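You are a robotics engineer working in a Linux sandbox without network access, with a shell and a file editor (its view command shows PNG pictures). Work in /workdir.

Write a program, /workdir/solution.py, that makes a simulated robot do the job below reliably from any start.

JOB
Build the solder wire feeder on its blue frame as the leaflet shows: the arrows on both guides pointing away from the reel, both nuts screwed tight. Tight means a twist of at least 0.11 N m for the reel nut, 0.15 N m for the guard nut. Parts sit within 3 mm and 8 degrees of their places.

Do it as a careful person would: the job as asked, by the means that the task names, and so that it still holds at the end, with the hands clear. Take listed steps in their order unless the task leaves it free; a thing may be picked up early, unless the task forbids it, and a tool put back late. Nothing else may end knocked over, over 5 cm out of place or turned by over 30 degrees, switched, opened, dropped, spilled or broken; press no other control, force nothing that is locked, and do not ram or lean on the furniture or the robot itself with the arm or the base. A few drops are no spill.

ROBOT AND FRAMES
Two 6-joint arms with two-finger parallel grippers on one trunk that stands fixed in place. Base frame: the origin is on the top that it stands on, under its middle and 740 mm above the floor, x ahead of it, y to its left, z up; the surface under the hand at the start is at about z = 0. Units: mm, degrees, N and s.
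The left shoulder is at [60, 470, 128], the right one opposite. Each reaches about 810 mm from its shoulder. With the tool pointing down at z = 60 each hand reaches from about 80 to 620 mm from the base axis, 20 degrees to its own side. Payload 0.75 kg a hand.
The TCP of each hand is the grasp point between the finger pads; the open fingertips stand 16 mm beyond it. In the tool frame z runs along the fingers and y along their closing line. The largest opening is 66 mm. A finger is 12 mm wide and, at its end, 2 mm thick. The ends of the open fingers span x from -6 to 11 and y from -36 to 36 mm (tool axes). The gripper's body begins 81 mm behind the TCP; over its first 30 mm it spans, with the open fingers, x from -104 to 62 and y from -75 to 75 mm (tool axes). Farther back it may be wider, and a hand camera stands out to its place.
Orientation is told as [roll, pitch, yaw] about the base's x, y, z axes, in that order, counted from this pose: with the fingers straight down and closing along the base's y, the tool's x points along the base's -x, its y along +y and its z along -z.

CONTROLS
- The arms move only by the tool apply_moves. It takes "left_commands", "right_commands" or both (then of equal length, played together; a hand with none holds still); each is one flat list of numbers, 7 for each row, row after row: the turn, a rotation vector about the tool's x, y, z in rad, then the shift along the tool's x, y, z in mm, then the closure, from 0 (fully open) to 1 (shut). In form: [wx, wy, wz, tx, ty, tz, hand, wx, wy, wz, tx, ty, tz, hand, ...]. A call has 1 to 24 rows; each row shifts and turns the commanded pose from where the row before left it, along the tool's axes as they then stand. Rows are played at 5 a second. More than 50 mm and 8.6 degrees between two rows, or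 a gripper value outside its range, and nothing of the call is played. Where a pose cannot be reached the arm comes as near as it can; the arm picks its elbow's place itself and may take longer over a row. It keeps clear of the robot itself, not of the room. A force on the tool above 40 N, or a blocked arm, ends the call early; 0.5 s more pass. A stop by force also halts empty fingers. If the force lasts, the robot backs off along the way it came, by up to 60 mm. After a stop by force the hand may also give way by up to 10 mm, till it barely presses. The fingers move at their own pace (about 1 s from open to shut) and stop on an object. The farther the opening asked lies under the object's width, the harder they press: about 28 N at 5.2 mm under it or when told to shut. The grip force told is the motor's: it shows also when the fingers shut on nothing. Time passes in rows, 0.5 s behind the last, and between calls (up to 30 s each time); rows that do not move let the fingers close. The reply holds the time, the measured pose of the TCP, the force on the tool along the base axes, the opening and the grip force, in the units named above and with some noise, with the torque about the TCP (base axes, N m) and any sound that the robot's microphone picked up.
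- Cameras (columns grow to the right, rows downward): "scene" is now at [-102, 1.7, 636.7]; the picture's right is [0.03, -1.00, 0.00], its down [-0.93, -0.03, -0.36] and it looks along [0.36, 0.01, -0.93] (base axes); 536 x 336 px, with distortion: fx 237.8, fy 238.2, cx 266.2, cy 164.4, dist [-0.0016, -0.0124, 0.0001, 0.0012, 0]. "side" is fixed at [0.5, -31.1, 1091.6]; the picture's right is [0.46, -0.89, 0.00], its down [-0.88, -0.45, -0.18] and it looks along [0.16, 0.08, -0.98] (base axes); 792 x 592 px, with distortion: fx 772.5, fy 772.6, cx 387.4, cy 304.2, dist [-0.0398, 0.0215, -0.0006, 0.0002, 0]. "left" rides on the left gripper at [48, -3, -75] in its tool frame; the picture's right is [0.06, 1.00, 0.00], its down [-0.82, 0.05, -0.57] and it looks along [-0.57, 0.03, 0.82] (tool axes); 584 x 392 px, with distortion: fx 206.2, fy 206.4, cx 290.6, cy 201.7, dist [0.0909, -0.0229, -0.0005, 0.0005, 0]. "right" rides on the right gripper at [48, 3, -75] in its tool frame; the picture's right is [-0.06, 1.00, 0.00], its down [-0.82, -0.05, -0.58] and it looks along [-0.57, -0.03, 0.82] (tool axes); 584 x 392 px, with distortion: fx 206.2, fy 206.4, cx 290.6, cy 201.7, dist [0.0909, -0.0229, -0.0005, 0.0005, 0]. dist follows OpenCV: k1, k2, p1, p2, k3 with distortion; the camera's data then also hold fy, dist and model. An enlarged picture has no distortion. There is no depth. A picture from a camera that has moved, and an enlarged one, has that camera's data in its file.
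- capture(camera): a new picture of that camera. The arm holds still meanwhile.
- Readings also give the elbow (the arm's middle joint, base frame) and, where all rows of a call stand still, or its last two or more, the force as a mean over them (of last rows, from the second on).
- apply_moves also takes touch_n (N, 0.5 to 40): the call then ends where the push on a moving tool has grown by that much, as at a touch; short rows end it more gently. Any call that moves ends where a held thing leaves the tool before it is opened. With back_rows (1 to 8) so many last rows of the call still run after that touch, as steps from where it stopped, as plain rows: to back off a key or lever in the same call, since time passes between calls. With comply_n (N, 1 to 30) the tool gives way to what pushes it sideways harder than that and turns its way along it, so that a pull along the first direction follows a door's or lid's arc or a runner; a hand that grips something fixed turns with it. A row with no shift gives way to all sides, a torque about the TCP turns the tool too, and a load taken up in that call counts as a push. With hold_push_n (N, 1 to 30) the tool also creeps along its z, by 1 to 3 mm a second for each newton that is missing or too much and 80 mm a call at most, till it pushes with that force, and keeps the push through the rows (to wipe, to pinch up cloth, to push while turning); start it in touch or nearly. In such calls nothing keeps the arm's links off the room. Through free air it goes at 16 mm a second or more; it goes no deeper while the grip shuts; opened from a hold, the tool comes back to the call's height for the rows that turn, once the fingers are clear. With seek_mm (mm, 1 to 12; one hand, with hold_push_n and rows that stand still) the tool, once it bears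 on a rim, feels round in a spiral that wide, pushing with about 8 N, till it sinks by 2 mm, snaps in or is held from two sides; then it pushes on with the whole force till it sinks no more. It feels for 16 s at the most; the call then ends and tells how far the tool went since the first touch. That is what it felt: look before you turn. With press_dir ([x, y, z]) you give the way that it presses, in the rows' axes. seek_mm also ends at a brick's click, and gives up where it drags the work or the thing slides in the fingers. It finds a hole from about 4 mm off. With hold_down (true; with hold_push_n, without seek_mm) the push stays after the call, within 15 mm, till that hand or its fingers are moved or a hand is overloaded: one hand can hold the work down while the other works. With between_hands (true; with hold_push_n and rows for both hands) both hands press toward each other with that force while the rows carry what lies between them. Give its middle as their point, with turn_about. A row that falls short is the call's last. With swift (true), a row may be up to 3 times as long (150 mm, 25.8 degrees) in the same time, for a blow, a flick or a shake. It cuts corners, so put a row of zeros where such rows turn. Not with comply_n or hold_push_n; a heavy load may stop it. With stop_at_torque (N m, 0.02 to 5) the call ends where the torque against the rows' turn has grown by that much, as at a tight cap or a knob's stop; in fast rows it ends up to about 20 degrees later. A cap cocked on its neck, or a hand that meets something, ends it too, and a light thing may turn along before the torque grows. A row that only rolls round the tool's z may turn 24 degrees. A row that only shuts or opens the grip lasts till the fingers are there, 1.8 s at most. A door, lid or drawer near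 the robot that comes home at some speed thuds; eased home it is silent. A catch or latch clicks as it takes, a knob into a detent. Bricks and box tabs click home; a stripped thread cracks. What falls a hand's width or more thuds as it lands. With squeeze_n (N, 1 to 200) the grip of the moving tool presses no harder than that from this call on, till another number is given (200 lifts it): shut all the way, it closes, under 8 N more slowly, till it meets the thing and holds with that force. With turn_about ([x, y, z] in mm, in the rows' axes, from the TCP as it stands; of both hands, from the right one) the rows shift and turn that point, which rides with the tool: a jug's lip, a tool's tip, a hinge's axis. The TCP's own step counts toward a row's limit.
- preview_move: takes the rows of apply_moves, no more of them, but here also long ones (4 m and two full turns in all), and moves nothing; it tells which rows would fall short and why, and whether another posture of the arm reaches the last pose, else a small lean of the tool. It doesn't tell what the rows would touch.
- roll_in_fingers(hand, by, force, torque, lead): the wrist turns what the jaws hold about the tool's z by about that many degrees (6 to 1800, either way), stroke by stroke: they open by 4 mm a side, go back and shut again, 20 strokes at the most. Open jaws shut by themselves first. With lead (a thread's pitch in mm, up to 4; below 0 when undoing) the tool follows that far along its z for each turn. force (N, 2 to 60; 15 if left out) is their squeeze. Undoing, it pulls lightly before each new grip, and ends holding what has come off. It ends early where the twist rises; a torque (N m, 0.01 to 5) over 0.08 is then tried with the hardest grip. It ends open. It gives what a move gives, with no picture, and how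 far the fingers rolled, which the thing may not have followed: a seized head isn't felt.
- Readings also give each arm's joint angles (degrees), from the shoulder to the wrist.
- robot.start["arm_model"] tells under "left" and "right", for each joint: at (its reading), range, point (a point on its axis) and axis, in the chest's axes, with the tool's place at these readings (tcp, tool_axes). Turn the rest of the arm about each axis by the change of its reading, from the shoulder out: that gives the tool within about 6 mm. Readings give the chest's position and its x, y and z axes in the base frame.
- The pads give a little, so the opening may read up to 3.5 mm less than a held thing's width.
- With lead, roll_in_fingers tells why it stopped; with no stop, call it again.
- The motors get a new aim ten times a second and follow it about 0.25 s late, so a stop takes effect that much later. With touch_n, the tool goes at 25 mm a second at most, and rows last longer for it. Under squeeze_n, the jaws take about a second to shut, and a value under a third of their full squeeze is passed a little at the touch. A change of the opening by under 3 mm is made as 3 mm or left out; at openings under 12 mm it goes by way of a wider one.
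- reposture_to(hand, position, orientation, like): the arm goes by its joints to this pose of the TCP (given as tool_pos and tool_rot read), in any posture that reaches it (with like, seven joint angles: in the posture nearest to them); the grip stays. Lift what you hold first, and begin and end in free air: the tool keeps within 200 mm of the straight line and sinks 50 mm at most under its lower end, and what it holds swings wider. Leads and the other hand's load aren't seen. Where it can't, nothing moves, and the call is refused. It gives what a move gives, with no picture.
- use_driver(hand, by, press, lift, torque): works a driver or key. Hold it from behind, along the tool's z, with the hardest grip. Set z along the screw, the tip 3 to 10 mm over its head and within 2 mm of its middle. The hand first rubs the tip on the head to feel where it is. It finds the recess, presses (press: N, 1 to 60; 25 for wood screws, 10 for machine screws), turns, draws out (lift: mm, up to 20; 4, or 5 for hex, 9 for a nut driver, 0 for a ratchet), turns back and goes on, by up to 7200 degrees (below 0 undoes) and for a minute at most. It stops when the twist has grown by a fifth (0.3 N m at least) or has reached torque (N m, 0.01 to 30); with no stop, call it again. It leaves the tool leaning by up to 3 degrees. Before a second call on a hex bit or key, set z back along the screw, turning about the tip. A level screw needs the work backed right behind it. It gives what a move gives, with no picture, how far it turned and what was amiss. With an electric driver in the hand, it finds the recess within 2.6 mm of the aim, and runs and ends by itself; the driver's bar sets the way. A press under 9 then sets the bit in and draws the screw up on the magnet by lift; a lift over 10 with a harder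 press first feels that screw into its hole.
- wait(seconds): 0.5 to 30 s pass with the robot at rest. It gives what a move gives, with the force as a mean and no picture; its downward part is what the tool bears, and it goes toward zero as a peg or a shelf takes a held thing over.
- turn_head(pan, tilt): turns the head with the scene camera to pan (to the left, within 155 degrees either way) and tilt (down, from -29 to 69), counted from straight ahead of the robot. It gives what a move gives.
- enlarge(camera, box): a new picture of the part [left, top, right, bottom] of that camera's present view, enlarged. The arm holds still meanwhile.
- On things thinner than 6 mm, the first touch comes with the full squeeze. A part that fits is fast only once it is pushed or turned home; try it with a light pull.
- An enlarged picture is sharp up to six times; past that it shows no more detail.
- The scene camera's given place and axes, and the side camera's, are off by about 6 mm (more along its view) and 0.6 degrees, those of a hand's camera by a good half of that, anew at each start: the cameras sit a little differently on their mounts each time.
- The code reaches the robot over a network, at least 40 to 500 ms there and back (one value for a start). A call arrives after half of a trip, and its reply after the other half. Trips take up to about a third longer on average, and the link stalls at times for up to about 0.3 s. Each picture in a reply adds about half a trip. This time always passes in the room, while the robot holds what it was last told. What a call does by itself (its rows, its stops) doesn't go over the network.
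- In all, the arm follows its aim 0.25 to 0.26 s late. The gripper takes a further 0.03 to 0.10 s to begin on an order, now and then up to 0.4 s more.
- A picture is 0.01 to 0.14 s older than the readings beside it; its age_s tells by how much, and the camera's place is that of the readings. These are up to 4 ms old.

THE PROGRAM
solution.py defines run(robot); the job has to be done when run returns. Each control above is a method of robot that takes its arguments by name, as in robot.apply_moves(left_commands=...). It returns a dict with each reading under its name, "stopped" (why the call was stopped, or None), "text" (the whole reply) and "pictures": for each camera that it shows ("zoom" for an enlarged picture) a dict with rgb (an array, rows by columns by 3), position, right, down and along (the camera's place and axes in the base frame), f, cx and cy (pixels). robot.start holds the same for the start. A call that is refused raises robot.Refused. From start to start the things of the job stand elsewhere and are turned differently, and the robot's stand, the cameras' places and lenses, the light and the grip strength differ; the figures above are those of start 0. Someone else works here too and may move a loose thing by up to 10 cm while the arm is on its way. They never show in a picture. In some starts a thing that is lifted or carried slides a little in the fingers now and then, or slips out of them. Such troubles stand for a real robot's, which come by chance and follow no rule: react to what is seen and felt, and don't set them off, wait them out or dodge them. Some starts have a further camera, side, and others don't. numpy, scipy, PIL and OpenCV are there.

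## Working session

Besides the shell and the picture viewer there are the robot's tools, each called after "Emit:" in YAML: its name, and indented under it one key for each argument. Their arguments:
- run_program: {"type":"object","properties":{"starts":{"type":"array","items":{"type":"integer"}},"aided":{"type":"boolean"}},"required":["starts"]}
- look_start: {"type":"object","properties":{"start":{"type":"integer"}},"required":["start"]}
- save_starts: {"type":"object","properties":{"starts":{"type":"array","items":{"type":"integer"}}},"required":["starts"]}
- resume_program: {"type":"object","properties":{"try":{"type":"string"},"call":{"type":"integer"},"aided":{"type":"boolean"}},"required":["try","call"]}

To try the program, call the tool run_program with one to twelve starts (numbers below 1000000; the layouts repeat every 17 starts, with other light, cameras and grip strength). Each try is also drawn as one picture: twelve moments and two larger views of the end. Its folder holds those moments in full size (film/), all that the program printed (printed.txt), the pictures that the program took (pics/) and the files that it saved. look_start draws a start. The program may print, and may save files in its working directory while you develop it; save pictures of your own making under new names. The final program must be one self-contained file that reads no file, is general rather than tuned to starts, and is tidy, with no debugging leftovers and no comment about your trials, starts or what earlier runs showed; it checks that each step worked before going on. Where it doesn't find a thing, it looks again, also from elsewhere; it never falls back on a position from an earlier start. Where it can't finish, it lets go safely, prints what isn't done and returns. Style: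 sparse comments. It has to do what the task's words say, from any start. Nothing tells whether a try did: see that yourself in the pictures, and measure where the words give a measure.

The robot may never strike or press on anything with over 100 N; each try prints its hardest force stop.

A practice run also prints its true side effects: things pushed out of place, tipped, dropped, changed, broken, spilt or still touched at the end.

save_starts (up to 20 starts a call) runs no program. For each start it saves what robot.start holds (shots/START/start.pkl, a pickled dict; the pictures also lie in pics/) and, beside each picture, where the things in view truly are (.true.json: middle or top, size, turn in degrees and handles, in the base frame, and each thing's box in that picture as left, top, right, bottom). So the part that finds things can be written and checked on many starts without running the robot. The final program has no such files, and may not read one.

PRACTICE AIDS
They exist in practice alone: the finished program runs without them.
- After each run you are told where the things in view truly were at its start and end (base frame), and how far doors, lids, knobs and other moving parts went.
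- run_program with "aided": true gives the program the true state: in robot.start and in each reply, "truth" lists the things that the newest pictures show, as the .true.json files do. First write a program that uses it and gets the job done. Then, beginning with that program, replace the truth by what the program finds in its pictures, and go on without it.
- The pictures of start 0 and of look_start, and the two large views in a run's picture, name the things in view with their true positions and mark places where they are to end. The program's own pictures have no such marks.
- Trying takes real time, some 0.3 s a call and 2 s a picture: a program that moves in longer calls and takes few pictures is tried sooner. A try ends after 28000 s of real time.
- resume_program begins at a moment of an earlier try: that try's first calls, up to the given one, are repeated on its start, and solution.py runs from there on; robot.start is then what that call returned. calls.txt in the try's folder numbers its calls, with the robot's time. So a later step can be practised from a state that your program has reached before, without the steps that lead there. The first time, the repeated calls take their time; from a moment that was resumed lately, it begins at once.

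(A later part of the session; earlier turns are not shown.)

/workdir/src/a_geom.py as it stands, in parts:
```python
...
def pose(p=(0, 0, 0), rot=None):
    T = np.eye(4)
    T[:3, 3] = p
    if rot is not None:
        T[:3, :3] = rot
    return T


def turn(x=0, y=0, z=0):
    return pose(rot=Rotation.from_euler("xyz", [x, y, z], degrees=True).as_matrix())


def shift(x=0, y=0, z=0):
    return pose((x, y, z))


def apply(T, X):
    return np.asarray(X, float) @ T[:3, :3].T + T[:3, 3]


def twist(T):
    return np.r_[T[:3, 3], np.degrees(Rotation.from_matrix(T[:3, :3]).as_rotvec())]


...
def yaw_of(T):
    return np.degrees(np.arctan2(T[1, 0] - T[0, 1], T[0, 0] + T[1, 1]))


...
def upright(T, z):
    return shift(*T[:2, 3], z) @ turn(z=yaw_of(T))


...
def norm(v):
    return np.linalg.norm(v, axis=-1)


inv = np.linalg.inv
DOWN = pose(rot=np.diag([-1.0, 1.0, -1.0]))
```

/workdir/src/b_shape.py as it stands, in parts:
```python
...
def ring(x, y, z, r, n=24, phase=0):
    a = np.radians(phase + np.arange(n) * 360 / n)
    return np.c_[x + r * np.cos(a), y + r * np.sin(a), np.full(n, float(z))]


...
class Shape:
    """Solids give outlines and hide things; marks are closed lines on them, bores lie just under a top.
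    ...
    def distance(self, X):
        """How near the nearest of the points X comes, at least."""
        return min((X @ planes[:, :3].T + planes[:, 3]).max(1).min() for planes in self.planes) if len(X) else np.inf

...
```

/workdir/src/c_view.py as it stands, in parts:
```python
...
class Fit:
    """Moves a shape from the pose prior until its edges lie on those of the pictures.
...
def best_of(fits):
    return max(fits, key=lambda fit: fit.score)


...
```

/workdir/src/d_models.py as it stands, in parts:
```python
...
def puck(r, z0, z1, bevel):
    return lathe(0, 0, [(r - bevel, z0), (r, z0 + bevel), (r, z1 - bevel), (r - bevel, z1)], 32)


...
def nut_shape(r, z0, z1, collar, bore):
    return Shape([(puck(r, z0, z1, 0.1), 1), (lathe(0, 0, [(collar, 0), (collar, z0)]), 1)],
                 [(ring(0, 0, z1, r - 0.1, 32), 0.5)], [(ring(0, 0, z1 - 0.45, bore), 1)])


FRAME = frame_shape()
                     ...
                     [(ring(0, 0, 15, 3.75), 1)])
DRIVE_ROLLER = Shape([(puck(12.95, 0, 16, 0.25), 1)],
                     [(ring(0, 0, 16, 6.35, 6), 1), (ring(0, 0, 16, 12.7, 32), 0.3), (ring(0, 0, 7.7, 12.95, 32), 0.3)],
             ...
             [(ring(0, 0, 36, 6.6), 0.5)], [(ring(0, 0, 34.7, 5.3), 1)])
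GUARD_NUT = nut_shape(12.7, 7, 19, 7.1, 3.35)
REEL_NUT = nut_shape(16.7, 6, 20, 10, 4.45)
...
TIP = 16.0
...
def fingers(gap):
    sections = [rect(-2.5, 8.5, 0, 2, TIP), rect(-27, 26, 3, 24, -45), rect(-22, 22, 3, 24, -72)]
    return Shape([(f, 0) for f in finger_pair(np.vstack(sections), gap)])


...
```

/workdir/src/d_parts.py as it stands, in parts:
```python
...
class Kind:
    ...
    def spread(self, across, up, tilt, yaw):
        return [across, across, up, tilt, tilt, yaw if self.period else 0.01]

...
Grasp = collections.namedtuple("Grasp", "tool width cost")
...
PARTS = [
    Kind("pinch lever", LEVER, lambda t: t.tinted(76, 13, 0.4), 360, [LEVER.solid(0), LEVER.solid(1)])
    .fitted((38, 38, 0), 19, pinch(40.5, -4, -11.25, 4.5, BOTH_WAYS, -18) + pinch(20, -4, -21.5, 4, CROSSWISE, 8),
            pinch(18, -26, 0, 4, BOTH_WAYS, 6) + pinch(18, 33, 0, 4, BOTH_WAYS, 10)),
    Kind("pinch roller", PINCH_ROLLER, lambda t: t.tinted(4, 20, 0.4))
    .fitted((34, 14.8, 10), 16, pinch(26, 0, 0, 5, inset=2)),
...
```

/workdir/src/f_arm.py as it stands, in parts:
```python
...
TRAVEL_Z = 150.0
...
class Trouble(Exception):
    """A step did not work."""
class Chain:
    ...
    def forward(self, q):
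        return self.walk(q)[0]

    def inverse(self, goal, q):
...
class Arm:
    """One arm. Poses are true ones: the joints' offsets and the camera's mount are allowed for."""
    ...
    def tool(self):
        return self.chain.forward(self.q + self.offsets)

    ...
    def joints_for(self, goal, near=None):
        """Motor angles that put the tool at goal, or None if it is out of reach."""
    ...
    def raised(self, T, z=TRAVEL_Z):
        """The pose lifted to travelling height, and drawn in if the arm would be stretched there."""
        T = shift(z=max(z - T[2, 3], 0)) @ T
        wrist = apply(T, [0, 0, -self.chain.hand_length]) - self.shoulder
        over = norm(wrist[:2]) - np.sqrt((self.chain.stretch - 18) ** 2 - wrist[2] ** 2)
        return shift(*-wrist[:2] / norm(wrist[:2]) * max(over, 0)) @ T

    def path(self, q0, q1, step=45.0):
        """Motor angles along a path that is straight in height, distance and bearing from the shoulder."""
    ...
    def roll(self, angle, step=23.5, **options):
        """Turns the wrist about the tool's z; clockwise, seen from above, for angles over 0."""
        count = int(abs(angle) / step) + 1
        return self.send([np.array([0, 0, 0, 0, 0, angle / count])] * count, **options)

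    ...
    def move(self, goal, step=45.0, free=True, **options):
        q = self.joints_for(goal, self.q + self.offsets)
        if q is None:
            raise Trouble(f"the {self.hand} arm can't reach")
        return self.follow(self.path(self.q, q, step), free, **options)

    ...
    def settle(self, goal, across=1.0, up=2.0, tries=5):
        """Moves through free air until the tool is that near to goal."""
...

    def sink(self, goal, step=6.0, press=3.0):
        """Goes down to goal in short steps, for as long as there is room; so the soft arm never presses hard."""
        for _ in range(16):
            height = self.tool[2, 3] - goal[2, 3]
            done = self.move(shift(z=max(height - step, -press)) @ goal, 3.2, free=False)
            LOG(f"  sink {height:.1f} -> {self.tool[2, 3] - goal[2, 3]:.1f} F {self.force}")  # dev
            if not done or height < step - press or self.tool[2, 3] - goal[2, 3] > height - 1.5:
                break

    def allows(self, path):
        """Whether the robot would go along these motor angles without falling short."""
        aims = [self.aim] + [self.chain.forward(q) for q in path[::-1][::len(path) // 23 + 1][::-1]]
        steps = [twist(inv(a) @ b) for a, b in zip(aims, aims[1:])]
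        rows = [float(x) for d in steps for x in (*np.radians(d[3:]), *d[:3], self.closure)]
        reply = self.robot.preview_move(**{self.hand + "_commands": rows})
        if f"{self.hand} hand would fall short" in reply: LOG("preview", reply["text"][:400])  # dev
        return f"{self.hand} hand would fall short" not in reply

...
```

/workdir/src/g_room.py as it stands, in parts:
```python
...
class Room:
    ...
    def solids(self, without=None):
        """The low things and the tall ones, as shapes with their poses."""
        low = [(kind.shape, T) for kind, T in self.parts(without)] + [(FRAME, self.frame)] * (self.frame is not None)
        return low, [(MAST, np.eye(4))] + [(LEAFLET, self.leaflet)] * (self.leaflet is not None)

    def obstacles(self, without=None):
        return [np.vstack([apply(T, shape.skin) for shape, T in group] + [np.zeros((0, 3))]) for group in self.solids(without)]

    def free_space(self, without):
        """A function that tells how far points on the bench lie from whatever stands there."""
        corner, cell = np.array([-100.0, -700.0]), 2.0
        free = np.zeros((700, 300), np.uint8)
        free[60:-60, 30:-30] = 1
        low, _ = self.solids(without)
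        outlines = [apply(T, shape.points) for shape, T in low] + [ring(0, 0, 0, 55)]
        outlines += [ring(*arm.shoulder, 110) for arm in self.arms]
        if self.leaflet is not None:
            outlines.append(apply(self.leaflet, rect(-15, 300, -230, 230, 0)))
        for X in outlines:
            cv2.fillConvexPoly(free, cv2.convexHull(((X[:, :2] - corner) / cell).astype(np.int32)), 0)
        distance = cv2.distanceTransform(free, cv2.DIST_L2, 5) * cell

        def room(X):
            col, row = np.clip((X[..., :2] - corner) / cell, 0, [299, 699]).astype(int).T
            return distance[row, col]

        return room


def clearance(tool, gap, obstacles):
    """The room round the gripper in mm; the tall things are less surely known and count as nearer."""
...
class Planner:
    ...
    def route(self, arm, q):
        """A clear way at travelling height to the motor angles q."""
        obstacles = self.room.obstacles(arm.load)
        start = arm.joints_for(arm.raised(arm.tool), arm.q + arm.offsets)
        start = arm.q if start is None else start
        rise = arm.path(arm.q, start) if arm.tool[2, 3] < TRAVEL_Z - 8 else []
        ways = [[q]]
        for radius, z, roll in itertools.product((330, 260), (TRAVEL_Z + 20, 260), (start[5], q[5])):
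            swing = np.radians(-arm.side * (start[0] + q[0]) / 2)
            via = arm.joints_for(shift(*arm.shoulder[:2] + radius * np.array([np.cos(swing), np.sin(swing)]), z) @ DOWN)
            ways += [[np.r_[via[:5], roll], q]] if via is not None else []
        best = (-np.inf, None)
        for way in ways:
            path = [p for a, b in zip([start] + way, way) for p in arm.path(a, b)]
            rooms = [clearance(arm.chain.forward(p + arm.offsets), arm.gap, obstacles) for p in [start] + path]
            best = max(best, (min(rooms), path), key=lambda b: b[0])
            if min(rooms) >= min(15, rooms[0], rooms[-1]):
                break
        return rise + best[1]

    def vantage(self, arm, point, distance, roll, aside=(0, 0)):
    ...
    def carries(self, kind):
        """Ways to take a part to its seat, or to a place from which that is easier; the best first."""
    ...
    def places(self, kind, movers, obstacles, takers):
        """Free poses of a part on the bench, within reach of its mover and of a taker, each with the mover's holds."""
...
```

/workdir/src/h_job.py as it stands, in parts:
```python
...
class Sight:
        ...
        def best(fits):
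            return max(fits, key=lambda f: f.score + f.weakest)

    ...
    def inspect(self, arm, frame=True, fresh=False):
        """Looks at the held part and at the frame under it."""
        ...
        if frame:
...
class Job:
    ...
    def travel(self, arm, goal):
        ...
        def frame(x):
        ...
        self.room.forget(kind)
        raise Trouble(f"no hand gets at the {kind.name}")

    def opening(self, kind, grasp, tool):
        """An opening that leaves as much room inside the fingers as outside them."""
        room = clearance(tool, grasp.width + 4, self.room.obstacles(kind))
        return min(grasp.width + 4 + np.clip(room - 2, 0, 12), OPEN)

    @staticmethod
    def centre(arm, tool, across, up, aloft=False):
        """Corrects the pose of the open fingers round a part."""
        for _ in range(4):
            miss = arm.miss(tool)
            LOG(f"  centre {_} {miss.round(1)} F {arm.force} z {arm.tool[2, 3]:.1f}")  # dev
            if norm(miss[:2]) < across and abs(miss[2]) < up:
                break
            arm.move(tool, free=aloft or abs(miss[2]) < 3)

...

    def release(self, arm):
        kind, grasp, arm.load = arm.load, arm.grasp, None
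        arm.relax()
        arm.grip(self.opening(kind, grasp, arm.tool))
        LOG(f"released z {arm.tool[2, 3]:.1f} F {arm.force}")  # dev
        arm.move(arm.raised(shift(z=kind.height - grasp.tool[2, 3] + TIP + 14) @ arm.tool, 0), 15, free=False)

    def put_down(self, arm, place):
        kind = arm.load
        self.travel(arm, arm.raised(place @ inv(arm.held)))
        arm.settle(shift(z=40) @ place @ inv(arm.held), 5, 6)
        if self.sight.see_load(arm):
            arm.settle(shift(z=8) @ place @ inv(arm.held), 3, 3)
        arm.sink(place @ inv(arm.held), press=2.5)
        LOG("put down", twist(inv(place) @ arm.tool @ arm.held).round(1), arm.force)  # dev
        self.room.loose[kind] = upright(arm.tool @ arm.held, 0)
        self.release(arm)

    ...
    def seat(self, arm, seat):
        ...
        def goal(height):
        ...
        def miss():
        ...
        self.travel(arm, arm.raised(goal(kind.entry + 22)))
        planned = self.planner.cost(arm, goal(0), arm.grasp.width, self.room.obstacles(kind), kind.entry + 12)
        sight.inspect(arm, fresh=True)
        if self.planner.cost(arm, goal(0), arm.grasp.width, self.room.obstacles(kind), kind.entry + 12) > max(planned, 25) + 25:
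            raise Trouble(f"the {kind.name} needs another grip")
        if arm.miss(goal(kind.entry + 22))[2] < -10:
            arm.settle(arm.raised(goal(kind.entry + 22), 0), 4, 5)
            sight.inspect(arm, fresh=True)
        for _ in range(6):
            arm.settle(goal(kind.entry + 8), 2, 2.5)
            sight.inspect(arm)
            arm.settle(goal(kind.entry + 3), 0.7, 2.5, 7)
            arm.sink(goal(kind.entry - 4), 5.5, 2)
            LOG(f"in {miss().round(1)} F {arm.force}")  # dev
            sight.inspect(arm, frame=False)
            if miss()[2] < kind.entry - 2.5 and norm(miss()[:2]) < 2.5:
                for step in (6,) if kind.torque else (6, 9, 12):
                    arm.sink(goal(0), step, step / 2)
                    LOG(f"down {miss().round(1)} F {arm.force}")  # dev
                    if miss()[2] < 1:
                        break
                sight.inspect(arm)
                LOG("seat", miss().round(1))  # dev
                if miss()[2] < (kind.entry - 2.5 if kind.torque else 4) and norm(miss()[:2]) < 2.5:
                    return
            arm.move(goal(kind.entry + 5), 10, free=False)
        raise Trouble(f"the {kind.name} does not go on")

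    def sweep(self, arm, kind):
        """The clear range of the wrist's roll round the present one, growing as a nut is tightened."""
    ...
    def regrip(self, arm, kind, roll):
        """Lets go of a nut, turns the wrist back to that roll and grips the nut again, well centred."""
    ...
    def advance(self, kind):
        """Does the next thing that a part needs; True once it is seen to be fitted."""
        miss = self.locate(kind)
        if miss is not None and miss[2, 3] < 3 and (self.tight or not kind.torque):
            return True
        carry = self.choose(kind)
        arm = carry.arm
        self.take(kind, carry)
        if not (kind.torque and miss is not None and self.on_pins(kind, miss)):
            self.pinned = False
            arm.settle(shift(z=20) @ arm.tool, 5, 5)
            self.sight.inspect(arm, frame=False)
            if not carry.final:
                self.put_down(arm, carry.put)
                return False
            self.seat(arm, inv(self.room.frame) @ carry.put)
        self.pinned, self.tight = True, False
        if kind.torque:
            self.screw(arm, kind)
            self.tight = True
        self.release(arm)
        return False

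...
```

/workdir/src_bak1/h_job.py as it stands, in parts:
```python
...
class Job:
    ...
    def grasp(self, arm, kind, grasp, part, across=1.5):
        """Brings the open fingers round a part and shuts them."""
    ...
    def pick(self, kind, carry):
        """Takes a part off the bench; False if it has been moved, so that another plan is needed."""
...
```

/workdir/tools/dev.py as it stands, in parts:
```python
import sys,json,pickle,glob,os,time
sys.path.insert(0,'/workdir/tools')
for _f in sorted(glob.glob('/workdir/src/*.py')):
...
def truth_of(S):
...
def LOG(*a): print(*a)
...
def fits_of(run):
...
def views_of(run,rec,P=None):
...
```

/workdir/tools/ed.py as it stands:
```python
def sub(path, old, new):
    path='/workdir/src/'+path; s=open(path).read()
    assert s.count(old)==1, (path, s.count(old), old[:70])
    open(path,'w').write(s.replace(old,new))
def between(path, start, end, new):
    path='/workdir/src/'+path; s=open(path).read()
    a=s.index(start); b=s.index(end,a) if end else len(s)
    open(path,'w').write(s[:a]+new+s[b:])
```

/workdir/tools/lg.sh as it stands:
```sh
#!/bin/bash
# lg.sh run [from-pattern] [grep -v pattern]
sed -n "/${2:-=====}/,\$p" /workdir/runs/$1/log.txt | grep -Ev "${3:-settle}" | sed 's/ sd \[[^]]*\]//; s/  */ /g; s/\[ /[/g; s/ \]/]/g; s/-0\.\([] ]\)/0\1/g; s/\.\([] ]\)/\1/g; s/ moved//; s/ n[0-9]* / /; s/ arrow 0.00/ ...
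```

```bash
cd /workdir && cat > /tmp/e4.py <<'EOF'
import sys; sys.path.insert(0,'/workdir/tools')
from ed import *
between('d_models.py','DRIVE_ROLLER = ','INLET = ','''DRIVE_ROLLER = Shape([(puck(12.55, 0, 16, 0.08), 0.4)],
                     [(ring(0, 0, 16, 6.25, 6), 1), (ring(0, 0, 16, 12.47, 32), 0.7),
                      (ring(0, 0, 8.75, 12.85, 32), 1), (ring(0, 0, 7.25, 13.05, 32), 1)],
                     [(ring(0, 0, 14.8, 4.87, 6), 1)])
''')
sub('d_models.py','nut_shape(12.7, 7, 19','nut_shape(12.6, 7, 19')
EOF
python3 /tmp/e4.py; cat > /tmp/t23.py <<'EOF'
exec(open('/workdir/tools/dev.py').read())
import glob
K={k.name:k for k in PARTS}; k=K['drive roller']
for run in sorted(glob.glob('runs/02[23]_*')):
    run=os.path.basename(run); last=None; cnt=0
    for r in fits_of(run):
        if r['kind']!='drive roller': continue
        v=views_of(run,r)[0]; fing=(fingers(round(r['gap'])),r['tool'],1.5)
        if r['tag']=='refine':
            T=r['T'][0]; f=Fit(k.shape,[v],upright(T,0),k.spread(1.5,.9,.3,7),others=[fing],reach=(2.5,1.2,.5)); last=f; cnt=0
        if r['tag']=='held' and cnt<2:
            cnt+=1
            old=inv(r['tool'])@r['T'][0]; c=apply(old,[0,0,16])
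            prior=r['tool']@shift(2,0,21.5)@DOWN@turn(z=yaw_of(DOWN@old)); pivot=r['tool']@shift(2,0,13)
            steps=[(0,0,0)]+[(x,0,z) for x in(-1.2,1.2) for z in(-3,-1,2)]
            fs=[Fit(k.shape,[v],pivot@shift(*s)@inv(pivot)@prior,[1.5,.6,1.5,.8,1.5,1.5],pivot,[fing],(2,1,.4)) for s in steps]
            f=best_of(fs); new=inv(r['tool'])@f.pose
            print(run,r['n'],f"bench {last.score:.2f} z {last.pose[2,3]:.1f} old",twist(old@turn(z=-yaw_of(DOWN@old))@DOWN)[[0,1,2,4]].round(1),"new",twist(new@turn(z=-yaw_of(DOWN@new))@DOWN)[[0,1,2,4]].round(1),[round(g.score,2) for g in fs])
EOF
python3 /tmp/t23.py | sed 's/  */ /g'
```

```text
022_start0 211 bench 0.62 z -0.4 old [-1.2 0. 22.1 -5. ] new [ 2.5 0.1 17.7 -0.3] [0.66, 0.66, 0.66, 0.66, 0.66, 0.66, 0.36]
022_start0 213 bench 0.62 z -0.4 old [-1.7 0. 23.6 -5.6] new [ 2.5 0.1 18.6 0.2] [0.65, 0.65, 0.65, 0.65, 0.65, 0.65, 0.6]
022_start1 238 bench 0.63 z -0.7 old [ 1.9 0.1 20.2 -0. ] new [ 2.8 0.1 18.5 -0.1] [0.74, 0.74, 0.74, 0.74, 0.74, 0.74, 0.74]
022_start1 240 bench 0.63 z -0.7 old [ 1.8 0.2 20.3 -0.2] new [ 2.7 0.1 18.6 -0.2] [0.69, 0.68, 0.69, 0.69, 0.68, 0.69, 0.68]
022_start12 181 bench 0.70 z 0.6 old [-0.7 -0.1 22.7 -5. ] new [ 3.2 0.2 18. -0.1] [0.76, 0.76, 0.75, 0.75, 0.76, 0.76, 0.76]
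022_start12 184 bench 0.70 z 0.6 old [-0.4 -1.3 21.9 -5.3] new [ 3.1 -1.1 17.7 0.1] [0.04, 0.05, 0.03, 0.04, 0.05, 0.04, 0.04]
022_start12 211 bench 0.72 z 0.6 old [ 1.7 0.1 19. -0.2] new [ 2.5 0.2 17.4 -0.4] [0.78, 0.78, 0.78, 0.79, 0.78, 0.78, 0.33]
022_start12 214 bench 0.72 z 0.6 old [ 1.6 0.1 19.1 -0.3] new [ 2.5 0.2 17.4 -0.5] [0.76, 0.76, 0.76, 0.76, 0.76, 0.76, 0.37]
022_start12 246 bench 0.65 z -0.0 old [ 0.9 0.3 18.5 -0.1] new [ 1.8 0.2 17. -0.2] [0.73, 0.74, 0.73, 0.73, 0.73, 0.73, 0.15]
022_start12 248 bench 0.65 z -0.0 old [ 1.2 0.2 18.3 0. ] new [ 2. 0.1 16.9 -0.1] [0.7, 0.69, 0.69, 0.7, 0.69, 0.3, 0.18]
022_start2 240 bench 0.60 z 0.7 old [-1.3 0.3 22.3 -5.3] new [ 2.7 0.2 17.9 -0.3] [0.7, 0.7, 0.7, 0.7, 0.7, 0.7, 0.31]
022_start2 242 bench 0.60 z 0.7 old [-1.7 0.3 22.6 -6.5] new [ 2.8 0.2 17.8 -0.2] [0.72, 0.72, 0.72, 0.72, 0.72, 0.72, 0.28]
022_start3 222 bench 0.68 z 0.3 old [ 1.3 0.1 19.3 -0.2] new [ 2.1 0.1 17.9 -0.4] [0.69, 0.69, 0.69, 0.69, 0.69, 0.69, 0.13]
022_start3 224 bench 0.68 z 0.3 old [ 1.2 0.1 19.3 -0.2] new [ 2. 0.1 18. -0.4] [0.69, 0.69, 0.68, 0.69, 0.69, 0.68, 0.14]
022_start5 247 bench 0.52 z -0.2 old [-1.3 0.1 22.3 -4.6] new [ 2.2 0.1 18. -0.4] [0.57, 0.57, 0.57, 0.57, 0.57, 0.57, 0.35]
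022_start5 250 bench 0.52 z -0.2 old [-1.9 0.1 23.2 -6. ] new [ 2.1 0.1 18.6 -0.4] [0.66, 0.66, 0.66, 0.67, 0.66, 0.66, 0.44]
022_start5 282 bench 0.68 z 0.1 old [-0.1 0.3 22.2 -4.8] new [ 3.6 0. 17.9 -0.2] [0.68, 0.67, 0.67, 0.68, 0.68, 0.67, 0.67]
022_start5 284 bench 0.68 z 0.1 old [-0.4 0.4 22.5 -5.8] new [ 3.7 0. 17.8 -0.1] [0.69, 0.69, 0.69, 0.69, 0.69, 0.69, 0.69]
023_start0 199 bench 0.59 z -0.5 old [-1.2 0. 23.2 -4.9] new [ 2.5 0.1 18.8 -0.2] [0.69, 0.69, 0.69, 0.69, 0.69, 0.69, 0.69]
023_start0 201 bench 0.59 z -0.5 old [-1.5 -0. 23.6 -5.8] new [ 2.5 0.1 18.8 -0.1] [0.68, 0.68, 0.68, 0.69, 0.68, 0.68, 0.33]
023_start0 337 bench 0.58 z -0.4 old [ 1.4 0.1 18.7 -0.2] new [ 2.3 0.1 17. -0.3] [0.64, 0.64, 0.64, 0.64, 0.64, 0.64, 0.11]
023_start0 365 bench 0.59 z -0.5 old [ 1.2 0.1 18.3 -0.1] new [ 2.1 0.1 16.7 -0.3] [0.68, 0.68, 0.68, 0.68, 0.68, 0.68, 0.14]
023_start0 367 bench 0.59 z -0.5 old [ 1.3 0. 20. 0.6] new [ 2.2 0.1 18.4 0.5] [0.67, 0.67, 0.67, 0.67, 0.67, 0.67, 0.17]
023_start1 248 bench 0.66 z -0.6 old [ 2.5 0.2 19.2 -0.1] new [ 3.4 0.1 17.5 -0.2] [0.7, 0.7, 0.7, 0.7, 0.69, 0.7, 0.69]
023_start1 250 bench 0.66 z -0.6 old [ 2.6 0.2 19.2 -0.1] new [ 3.5 0.1 17.5 -0.2] [0.69, 0.69, 0.69, 0.69, 0.69, 0.69, 0.69]
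023_start12 181 bench 0.70 z 0.3 old [ 1.9 0. 20.4 -0.1] new [ 2.8 0.2 18.7 -0.3] [0.74, 0.74, 0.74, 0.74, 0.74, 0.74, 0.74]
023_start12 184 bench 0.70 z 0.3 old [ 2. 0. 20.3 -0.1] new [ 2.9 0.2 18.6 -0.2] [0.77, 0.77, 0.77, 0.77, 0.77, 0.77, 0.77]
023_start12 221 bench 0.65 z 0.0 old [-2.1 0.4 36.2 -5.8] new [ 1.8 0.1 31.1 -0.6] [0.17, 0.18, 0.17, 0.15, 0.19, 0.19, 0.68]
023_start12 223 bench 0.65 z 0.0 old [ 0.9 0.1 32.8 -0.4] new [ 3. -0.1 23.6 -6.1] [0.36, 0.16, 0.14, 0.35, 0.29, 0.36, 0.4]
023_start3 294 bench 0.72 z -0.5 old [ -1.5 0. 20. -21.7] new [ 0.4 0. 18.1 -19. ] [0.74, 0.46, 0.47, 0.74, 0.74, 0.75, 0.75]
023_start3 297 bench 0.72 z -0.5 old [ -0.4 0.1 19.1 -19.9] new [ 0.5 -0. 18. -18.6] [0.69, 0.42, 0.67, 0.69, 0.68, 0.68, 0.68]
023_start3 329 bench 0.61 z -0.8 old [ 2.2 0. 20.4 0.1] new [ 3. 0.1 19. 0. ] [0.65, 0.65, 0.65, 0.65, 0.65, 0.65, 0.65]
023_start3 331 bench 0.61 z -0.8 old [ 2.2 0. 20.4 0.1] new [ 3.1 0.1 19. 0.1] [0.64, 0.64, 0.64, 0.64, 0.64, 0.64, 0.64]
```

```bash
cd /workdir && W=150 tools/lg.sh 023_start12 "===== drive" "settle|parked|unseen" | sed -n '14,52p'; python3 tools/mont.py /tmp/m.png 3 0.7 runs/023_start12/v221_held.jpg runs/023_start12/v223_held.jpg runs/023_start3/v144_held.jpg
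```

```text
[189 228] released z 18.8 F [-1.7 -3.3 -0.6]
[205 236] plan left g2 cost 14.6 q6 [59, 76] 
[207 252] spot [(0.93, array([-1., 1., -5]))]
[210 254] refine 0.58 [-0.1 0.6 2.2 0 0 -3.1] z -2.5
[213 257] refine 0.60 [0.2 -0.2 0.4 -0.1 0 0.4] z -2.2
[216 260] centre 0 [0.3 1.5 -2.5 -0.4 0.2 0.1] F [-1.5 6.8 0.5] z 21.3
[217 261] centre 1 [0.2 1.4 0.3 -0.1 0.3 0.1] F [-0.4 -0.4 1.8] z 18.6
[218 262] gripped gap 24.4 of 26, [-0.7 2.2 3.4]
[221 263] held 0.57 [-3.1 0.4 15.5 -0.5 -5.6 3.4] gap 24.2
[223 267] held 0.60 [0.9 0 -3.7 0.5 5.4 1.5] gap 24.2
[224 267] frame 0.57/0.51 [0.5 -0.5 0.2 0 -0.2 -0.1]
[227 271] held 0.64 [0.1 0 -0.1 -0.1 -0.1 0.1] gap 24.2
[228 271] frame 0.60/0.56 [-0.6 0.3 0.1 -0.1 -0.2 0]
[230 273] held 0.65 [0 0 0.1 -0.4 -0.2 0] gap 24.2
[231 273] frame 0.62/0.57 [0.3 0.1 0 0 0 0]
[233 276] sink 6.0 -> 0.9 F [-0.5 0.1 1.4]
[234 276] sink 0.9 -> -2.5 F [0.4 -0.7 0.4]
[234 276] in [0.3 0.6 9 0.1 0 0] F [0.4 -0.7 0.4]
[235 276] held 0.59 [0 0 -0.2 0.2 0 0.2] gap 24.2
[236 278] sink 9.1 -> 2.5 F [0.9 0.6 1.4]
[237 278] sink 2.5 -> -1.9 F [-0.3 0.2 5.3]
[237 278] down [0.5 0.6 -1.9 0.1 0.2 -0.1] F [-0.3 0.2 5.3]
[238 278] held 0.65 [0 0 0 0 -0.2 0.1] gap 24.2
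[239 278] frame 0.67/0.63 [0.1 0.1 -0.1 0 0 0]
[239 278] seat [0.4 0.7 -1.8 0.3 0 -0.2]
[241 281] released z 72.9 F [0.4 0.1 0.3]
[244 282] frame 0.60/0.54 [-0.2 -0.2 0.4 0.1 0 0]
[244 282] check drive roller 0.55 [0.2 0.7 -2 0.3 -1.1 -0.3]
[244 282] ===== inlet guide
[259 288] plan right g2 cost 32.8 q6 [-42, 17] to [160 -50]
[261 304] spot [(1.16, array([3., 102., 0]))]
[261 304] TROUBLE the inlet guide lies otherwise than was thought
[276 310] plan right g1 cost 20.3 q6 [-69, 17] to [160 -50]
[278 327] spot [(1.32, array([-1., -0., -1]))]
[280 329] refine 0.77 [0.2 -0.3 2.1 0.1 0 0.2] z 1.5 arrow 0.20
[282 330] refine 0.70 [0.2 -0.2 0.1 0 0 0] z 1.6 arrow 0.20
[283 332] centre 0 [0.8 -0.5 -4.5 0.3 0 0.1] F [0.6 -0.1 1.9] z 35.1
[284 332] centre 1 [0.3 0.7 1.2 -0.2 0.3 0.1] F [0.5 -0.9 1.5] z 29.4
[285 333] gripped gap 29.2 of 30, [0.7 -0.4 4.5]
```

View /tmp/m.png

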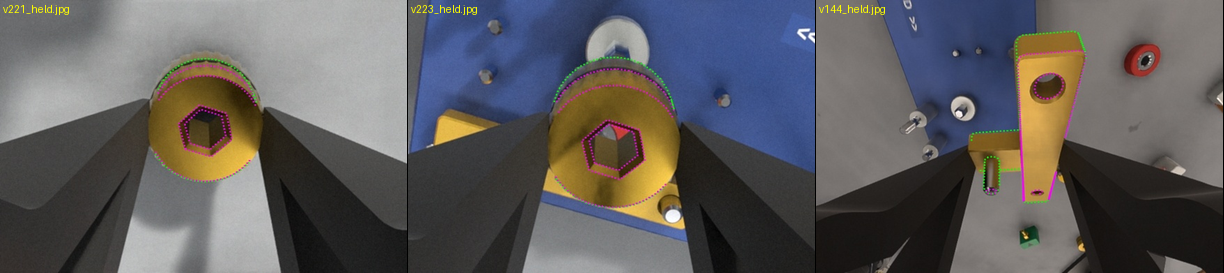

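```bash
cd /workdir && for r in 017_start0 022_start12 023_start0 023_start12; do echo "-- $r"; grep -B14 -A16 LOST runs/$r/log.txt | grep -E "LOST|survey|plan|gripped|settle 1|put down|STOP" | cut -c1-150; done; sed -n 180,186p runs/022_start12/calls.txt; sed -n 334,339p runs/023_start0/calls.txt
```

```text
-- 017_start0
[ 68   94] plan left g3 cost 16.9 q6 [39, -105] 
[ 71  112]   settle 1 [ 0.1 -0.8  1.3 -0.1 -0.1 -0.2] F [1.3 1.2 1.4] z 73.8
[ 73  113]   settle 1 [-1.  -1.1  0.4  0.   0.2 -0. ] F [0.8 0.3 1.5] z 47.4
[ 76  115]   settle 1 [ 0.2  0.7 -0.6 -0.  -0.1  0.1] F [ 0.4 -0.8  1.4] z 23.8
[ 78  117] gripped gap 19.0 of 20, [0.9 0.6 3.6]
[ 79  118]   settle 1 [-0.4 -0.8 -0.9  0.4 -0.2 -0.1] F [-0.4  0.9 -3.2] z 39.4
[ 81  123] STOP stopped in row 19 (left hand): the held thing left the tool; the commanded pose is now the measured one
[ 81  123] LOST [286. 214. 146.] 0.0
[ 93  128] survey drive roller 1.03 [316.  24.   0.] 0
[ 95  128] plan left g3 cost 20.7 q6 [41, -105] 
-- 022_start12
[173  206]   settle 1 [ 0.6 -1.7  0.4  0.4  0.2  0.5] F [ 1.4 -0.4  1.2] z 60.7
[175  207]   settle 1 [ 1.   0.1  2.2 -0.2  0.1 -0.3] F [0.3 0.1 1.6] z 34.1
[177  208]   settle 1 [-0.6 -0.3 -0.6 -0.2 -0.2 -0.2] F [0.2 0.4 1.6] z 24.1
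[179  211] gripped gap 24.6 of 26, [0.  0.5 5.2]
[180  211]   settle 1 [-0.5  0.4  3.1  0.1  0.3 -0. ] F [ 0.  -0.2 -3.4] z 35.0
[183  216]   settle 1 [ 0.1 -0.8 -1.7  0.   0.1 -0.2] F [-0.7  0.6  1.4] z 64.4
[185  218] STOP stopped in row 1 (righ he held thing left the tool; t .. the commanded pose is now the measured one [-0.5  1.4  0.4 -0.3  0.3 -0.3]
[185  218] LOST [160. -48.  62.] 0.0
[198  224] survey drive roller 1.01 [ 195. -127.    0.] -7
[200  224] plan right g0 cost 21.6 q6 [16, -43] to [160. -50.]
[203  242]   settle 1 [-1.7  1.2  0.8  0.5  0.3 -0. ] F [-0.4  0.7  0.7] z 62.1
[205  244]   settle 1 [ 0.6  0.4  1.1 -0.1 -0.  -0.4] F [0.6 1.  2. ] z 35.5
[207  245]   settle 1 [ 0.8 -0.6  0.3  0.2 -0.   0.1] F [0.2 0.9 1.7] z 23.0
[209  247] gripped gap 24.6 of 26, [-0.6 -1.3  3.9]
[210  248]   settle 1 [ 0.7  0.7  1.8 -0.1  0.4 -0. ] F [-0.2  0.2 -3.5] z 35.9
-- 023_start0
[325  351] plan left g1 cost 14.0 q6 [23, 68] 
[328  368]   settle 1 [ 2.1 -1.4  1.2 -0.2  0.3 -0.4] F [ 0.7 -0.9  1.9] z 58.0
[330  370]   settle 1 [-0.7 -1.1  0.8 -0.1  0.1  0.4] F [ 0.2 -1.5  1.6] z 34.4
[332  371]   settle 1 [-1.3 -0.1 -0.   0.   0.1  0. ] F [ 0.1 -0.5  1.9] z 22.4
[334  373] gripped gap 24.7 of 26, [ 1.4 -2.7  6.7]
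[335  374]   settle 1 [-0.1 -0.2  5.5 -0.2  0.5 -0. ] F [-0.7  0.8 -3.3] z 30.6
[338  377] STOP stopped in row 5 (left hand): the held thing left the tool; the commanded pose is now the measured one [-82.3  46.3  20.9  -2.7   1.9 
[338  377] LOST [242.  19. 149.] 0.0
[351  384] survey drive roller 1.05 [316.  59.   0.] -5
[353  384] plan left g2 cost 14.2 q6 [-25, -92] 
[356  401]   settle 1 [-0.   0.7  0.8 -0.4  0.4  0. ] F [-0.1 -1.3  2.1] z 62.0
[358  403]   settle 1 [-1.2  0.1  0.7 -0.   0.  -0.2] F [-1.2  0.2  2.7] z 34.4
[360  404]   settle 1 [-0.   0.5 -0.4 -0.  -0.2 -0.1] F [ 0.1 -1.   1.3] z 22.4
[362  406] gripped gap 24.7 of 26, [-1.5  3.2  3.8]
[363  407]   settle 1 [ 0.4 -0.8  5.5  0.4  0.7 -0.1] F [ 0.3  0.2 -3.3] z 30.6
-- 023_start12
[413  446] plan right g1 cost 21.9 q6 [-39, 1] to [331.  17.]
[416  462]   settle 1 [-1.1 -1.2  0.9 -0.1  0.2 -0.4] F [1.  1.2 1.2] z 63.1
[418  464]   settle 1 [ 0.1 -0.3  0.1 -0.   0.2  0. ] F [0.5 1.  1.9] z 37.2
[420  465]   settle 1 [ 2.2 -1.1 -0.7  0.2  0.1 -0.1] F [0.5 0.7 3.4] z 27.6
[423  468] gripped gap 17.4 of 18, [ 0.8 -0.3  5.2]
[424  469]   settle 1 [ 0.4  0.3  0.5  0.  -0.1 -0. ] F [ 1.4 -0.4 -3. ] z 42.4
[426  470] STOP stopped in row 4 (right hand): the held thing left the tool; the commanded pose is now the measured one [ 196.3 -151.5    5.8   -0.2  
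[426  470] LOST [ 354. -239.  150.] 0.0
[439  475] survey roller guard 1.01 [ 344. -241.    0.] -111
[441  475] plan right g1 cost 22.0 q6 [-30, 1] to [331.  17.]
[444  490]   settle 1 [-0.5  2.1  0.6 -0.3  0.6  0.2] F [0.8 0.7 0.8] z 62.8
[446  492]   settle 1 [-1.4 -0.4  2.6  0.2 -0.2  0.1] F [0.7 0.7 2. ] z 34.6
[449  494]   settle 1 [-0.2 -0.1 -0.6  0.2  0.1  0.1] F [1.3 0.2 1.8] z 27.6
[451  496] gripped gap 17.4 of 18, [1.4 1.8 4.4]
[452  497]   settle 1 [-1.1 -1.   2.5  0.1 -0.1 -0.1] F [-0.8  0.2 -3.1] z 39.5
180 211.4 s apply_moves
181 211.5 s enlarge
182 214.7 s apply_moves
183 215.7 s apply_moves
184 215.8 s enlarge
185 217.6 s apply_moves
186 222.1 s apply_moves
334 373.1 s apply_moves
335 374.0 s apply_moves
336 374.9 s apply_moves
337 375.0 s enlarge
338 377.3 s apply_moves
339 381.4 s apply_moves
```

```bash
cd /workdir && cat > /tmp/e5.py <<'EOF'
import sys; sys.path.insert(0,'/workdir/tools')
from ed import *
G='g_room.py'; H='h_job.py'; P='d_parts.py'; A='f_arm.py'
between(A,'    def sink(','    def allows(','''    def sink(self, goal, step=6.0, press=3.0):
        """Goes down to goal in short steps, for as long as there is room; so the soft arm never presses hard."""
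        slow = False
        for _ in range(24):
            height = self.tool[2, 3] - goal[2, 3]
            aim = max(height - step - 2.5 * slow, -press)
            done = self.move(shift(z=aim) @ goal, 3.2, free=False)
            gain = height - (self.tool[2, 3] - goal[2, 3])
            LOG(f"  sink {height:.1f} -> {height - gain:.1f} F {self.force}")  # dev
            if not done or aim == -press or (slow and gain < 1.5):
                break
            slow = gain < 3

''')
sub(G,'''        rise = arm.path(arm.q, start) if arm.tool[2, 3] < TRAVEL_Z - 8 else []
''','')
sub(G,'''for p in arm.path(a, b)]
''','''for p in arm.path(a, b, 28 if arm.load else 45)]
''')
sub(G,'''        return rise + best[1]
''','''        path = self.lowered(arm, [start] + best[1], obstacles) if arm.load else [start] + best[1]
        return (arm.path(arm.q, path[0]) if arm.tool[2, 3] < TRAVEL_Z - 8 else []) + path[1:]

    def lowered(self, arm, path, obstacles):
        """The same way, but with the load as near to the bench as the things on it allow."""
        def clear(tool):
            load = apply(tool @ arm.held, arm.load.shape.skin)
            return (norm(tool[:2, 3] - arm.shoulder[:2]) > 200 and load[:, 2].min() > self.room.top(load, arm.load) + 18
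                    and clearance(tool, arm.gap, obstacles) > 20)

        poses = [arm.chain.forward(q + arm.offsets) for q in path]
        drops = np.array([next((d for d in (90, 75, 60, 45, 30) if clear(shift(z=-d) @ T)), 0) for T in poses])
        drops[0] *= arm.tool[2, 3] < TRAVEL_Z - 8
        apart = np.abs(np.arange(len(path))[:, None] - np.arange(len(path)))
        drops = (drops + 25 * np.maximum(apart - 1, 0)).min(1)
        return [arm.chain.inverse(shift(z=-d) @ T, q) - arm.offsets for d, T, q in zip(drops, poses, path)]
''')
sub(G,'''    def free_space(self, without):''','''    def top(self, X, without):
        """The height of the tallest thing on the bench near the points X; small things are taken to lie anywhere."""
        near = [(shape, T) for shape, T in self.solids(without)[0] if shape.distance(apply(inv(T), X) * [1, 1, 0]) < 25]
        return max([20] + [apply(T, shape.points)[:, 2].max() for shape, T in near])

    def free_space(self, without):''')
sub(H,'''        self.travel(arm, arm.raised(place @ inv(arm.held)))
        arm.settle(shift(z=40) @ place @ inv(arm.held), 5, 6)
''','''        if norm((arm.tool @ arm.held - place)[:2, 3]) > 15:
            self.travel(arm, arm.raised(place @ inv(arm.held)))
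        arm.settle(shift(z=30) @ place @ inv(arm.held), 5, 6)
''')
between(H,'''            kind = arm.load
            if kind is None:''','''    @staticmethod
    def on_pins''','''            if arm.load is None:
                continue
            kind, part = arm.load, arm.tool @ arm.held
            if self.on_pins(kind, inv(self.room.frame @ kind.seat) @ part):
                self.pinned = True
                self.release(arm)
            elif norm((part - upright(self.room.loose[kind], 0))[:3, 3]) < 35 and self.room.loose[kind][2, 3] < 10:
                self.put_down(arm, upright(part, 0))
            else:
                mover = (arm, Grasp(inv(arm.held), arm.grasp.width, 0.0))
                holds = [hold for _, (holds,) in self.planner.places(kind, [mover], self.room.obstacles(kind), [arm]) for hold in holds]
                self.put_down(arm, min(holds, key=lambda hold: hold[0])[1] if holds else upright(self.room.loose[kind], 0))

''')
sub(H,'''    def release(self, arm):''','''    def lift(self, arm):
        """Lifts a part a little, out from under the frame's plate if need be, and checks how it hangs."""
        kind, gripped = arm.load, arm.held
        X = apply(inv(self.room.frame) @ arm.tool @ gripped, kind.shape.skin)
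        if X[:, 2].max() < -5:
            steps = sorted((step for r in range(0, 25, 3) for step in ring(0, 0, 0, r, 4)), key=norm)
            out = next((step for step in steps if FRAME.distance((X + step) * [1, 1, 0]) > 3), np.zeros(3))
            if out.any():
                arm.move(shift(*self.room.frame[:3, :3] @ out + [0, 0, 2]) @ arm.tool, 6, free=False)
        arm.settle(shift(z=20) @ arm.tool, 5, 8)
        self.sight.inspect(arm, frame=False)
        if apply(arm.held @ inv(gripped), [0, 0, TIP])[2] > TIP + 4.5:
            raise Trouble(f"the {kind.name} has slid in the fingers")

    def release(self, arm):''')
sub(H,'''            arm.settle(shift(z=20) @ arm.tool, 5, 5)
            self.sight.inspect(arm, frame=False)
''','''            self.lift(arm)
''')
sub(H,'''        for _ in range(6):
            arm.settle(goal(kind.entry + 8), 2, 2.5)''','''        for attempt in range(6):
            arm.settle(goal(kind.entry + 8), 2, 2.5)''')
sub(H,'''                for step in (6,) if kind.torque else (6, 9, 12):
                    arm.sink(goal(0), step, step / 2)''','''                for step in (6,) if kind.torque else (6, 10):
                    arm.sink(goal(0), step, step - 3)''')
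sub(H,'''                if miss()[2] < (kind.entry - 2.5 if kind.torque else 4) and norm(miss()[:2]) < 2.5:
''','''                deep = kind.entry - 2.5 if kind.torque else kind.entry - 4.5 if attempt else 4
                if miss()[2] < deep and norm(miss()[:2]) < 2.5:
''')
EOF
python3 /tmp/e5.py && cat > exp/undo.py <<'EOF'

_screw = Job.screw
def _probe(self, arm, kind):
    _screw(self, arm, kind)
    start, end = self.sweep(arm, kind)
    self.regrip(arm, kind, start + 75)
    arm.move(shift(z=-2) @ arm.tool, free=False)
    out = [arm.torque]
    for i in range(20):
        arm.roll(-2.99, 3); out.append(arm.torque)
    LOG("undo", kind.name, np.round(100 * np.array(out)).astype(int), arm.gap)
    self.regrip(arm, kind, start)
    _screw(self, arm, kind)
Job.screw = _probe
EOF
python3 tools/build.py exp/undo.py; cat > /tmp/t24.py <<'EOF'
exec(open('/workdir/tools/dev.py').read())
class R: pass
for S in (0,5,7):
    r=R(); r.start=pickle.load(open(f'/workdir/shots/{S}/start.pkl','rb'))
    arms=[Arm(r,'left'),Arm(r,'right')]; room=Room(r,arms); pl=Planner(room)
    t=truth_of(S); room.frame=t['feeder frame']
    room.loose={k:t[k.name] for k in PARTS}
    for k in PARTS[:10:2]:
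        c=next(pl.carries(k)); a=c.arm
        a.q=a.joints_for(shift(z=20)@c.pick@c.grasp.tool); a.load=k; a.held=inv(c.grasp.tool); a.gap=c.grasp.width
        t0=time.time(); p=pl.route(a,a.joints_for(a.raised(c.put@c.grasp.tool)))
        print(S,k.name,c.final,f'{time.time()-t0:.1f}s',[int((a.chain.forward(q)@a.held)[2,3]) for q in p]); a.load=None
EOF
python3 /tmp/t24.py
```

```text
1692 lines
0 pinch lever True 0.2s [56, 93, 129, 129, 129, 129, 129, 104, 79, 54, 39, 39, 39, 39, 39, 39, 39, 39, 54, 79, 104, 129, 129, 129, 129, 129, 129, 129, 129, 129, 129]
0 drive roller True 0.0s [49, 78, 103, 128, 128, 128, 128, 128, 128]
0 outlet guide True 0.0s [58, 96, 121, 120, 120, 120, 120]
0 guard nut True 0.2s [51, 57, 49, 56, 54, 67, 90, 113, 136, 135, 133, 131, 129, 127, 125]
0 wire reel True 0.5s [53, 87, 111, 111, 111, 111, 111, 111, 111, 111, 111, 111, 111, 111, 111, 111, 111, 111, 111, 111, 111, 111]
5 pinch lever False 0.1s [56, 92, 129, 128, 128, 128, 128, 128, 128, 128, 128, 128, 128, 127, 102, 78, 53, 53, 53, 53, 53, 39]
5 drive roller False 0.1s [39, 39, 38, 38, 38, 38, 38, 38, 38, 38, 38, 38, 38, 38]
5 outlet guide False 0.1s [45, 45, 45, 45, 45, 45, 45, 45, 45, 45, 45, 45]
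5 guard nut False 0.0s [50, 50, 50, 50, 50, 50, 50]
5 wire reel True 0.2s [52, 62, 87, 112, 112, 112, 112, 111, 111, 111, 111, 111, 111, 111]
7 pinch lever True 0.1s [39, 39, 39, 39, 39, 54, 79, 104, 129, 129, 129, 129, 129, 129, 129, 129]
7 drive roller True 0.1s [39, 53, 78, 103, 128, 128, 128, 128, 128, 128, 128]
7 outlet guide True 0.1s [46, 70, 95, 120, 120, 120, 120, 120, 120, 120, 120, 120, 120, 120, 120, 120, 120]
7 guard nut True 0.1s [51, 75, 100, 125, 125, 125, 125, 125, 125, 125, 125, 125]
7 wire reel True 0.2s [50, 81, 111, 111, 111, 86, 86, 111, 111, 111, 111, 111, 111, 111, 111, 111]
```

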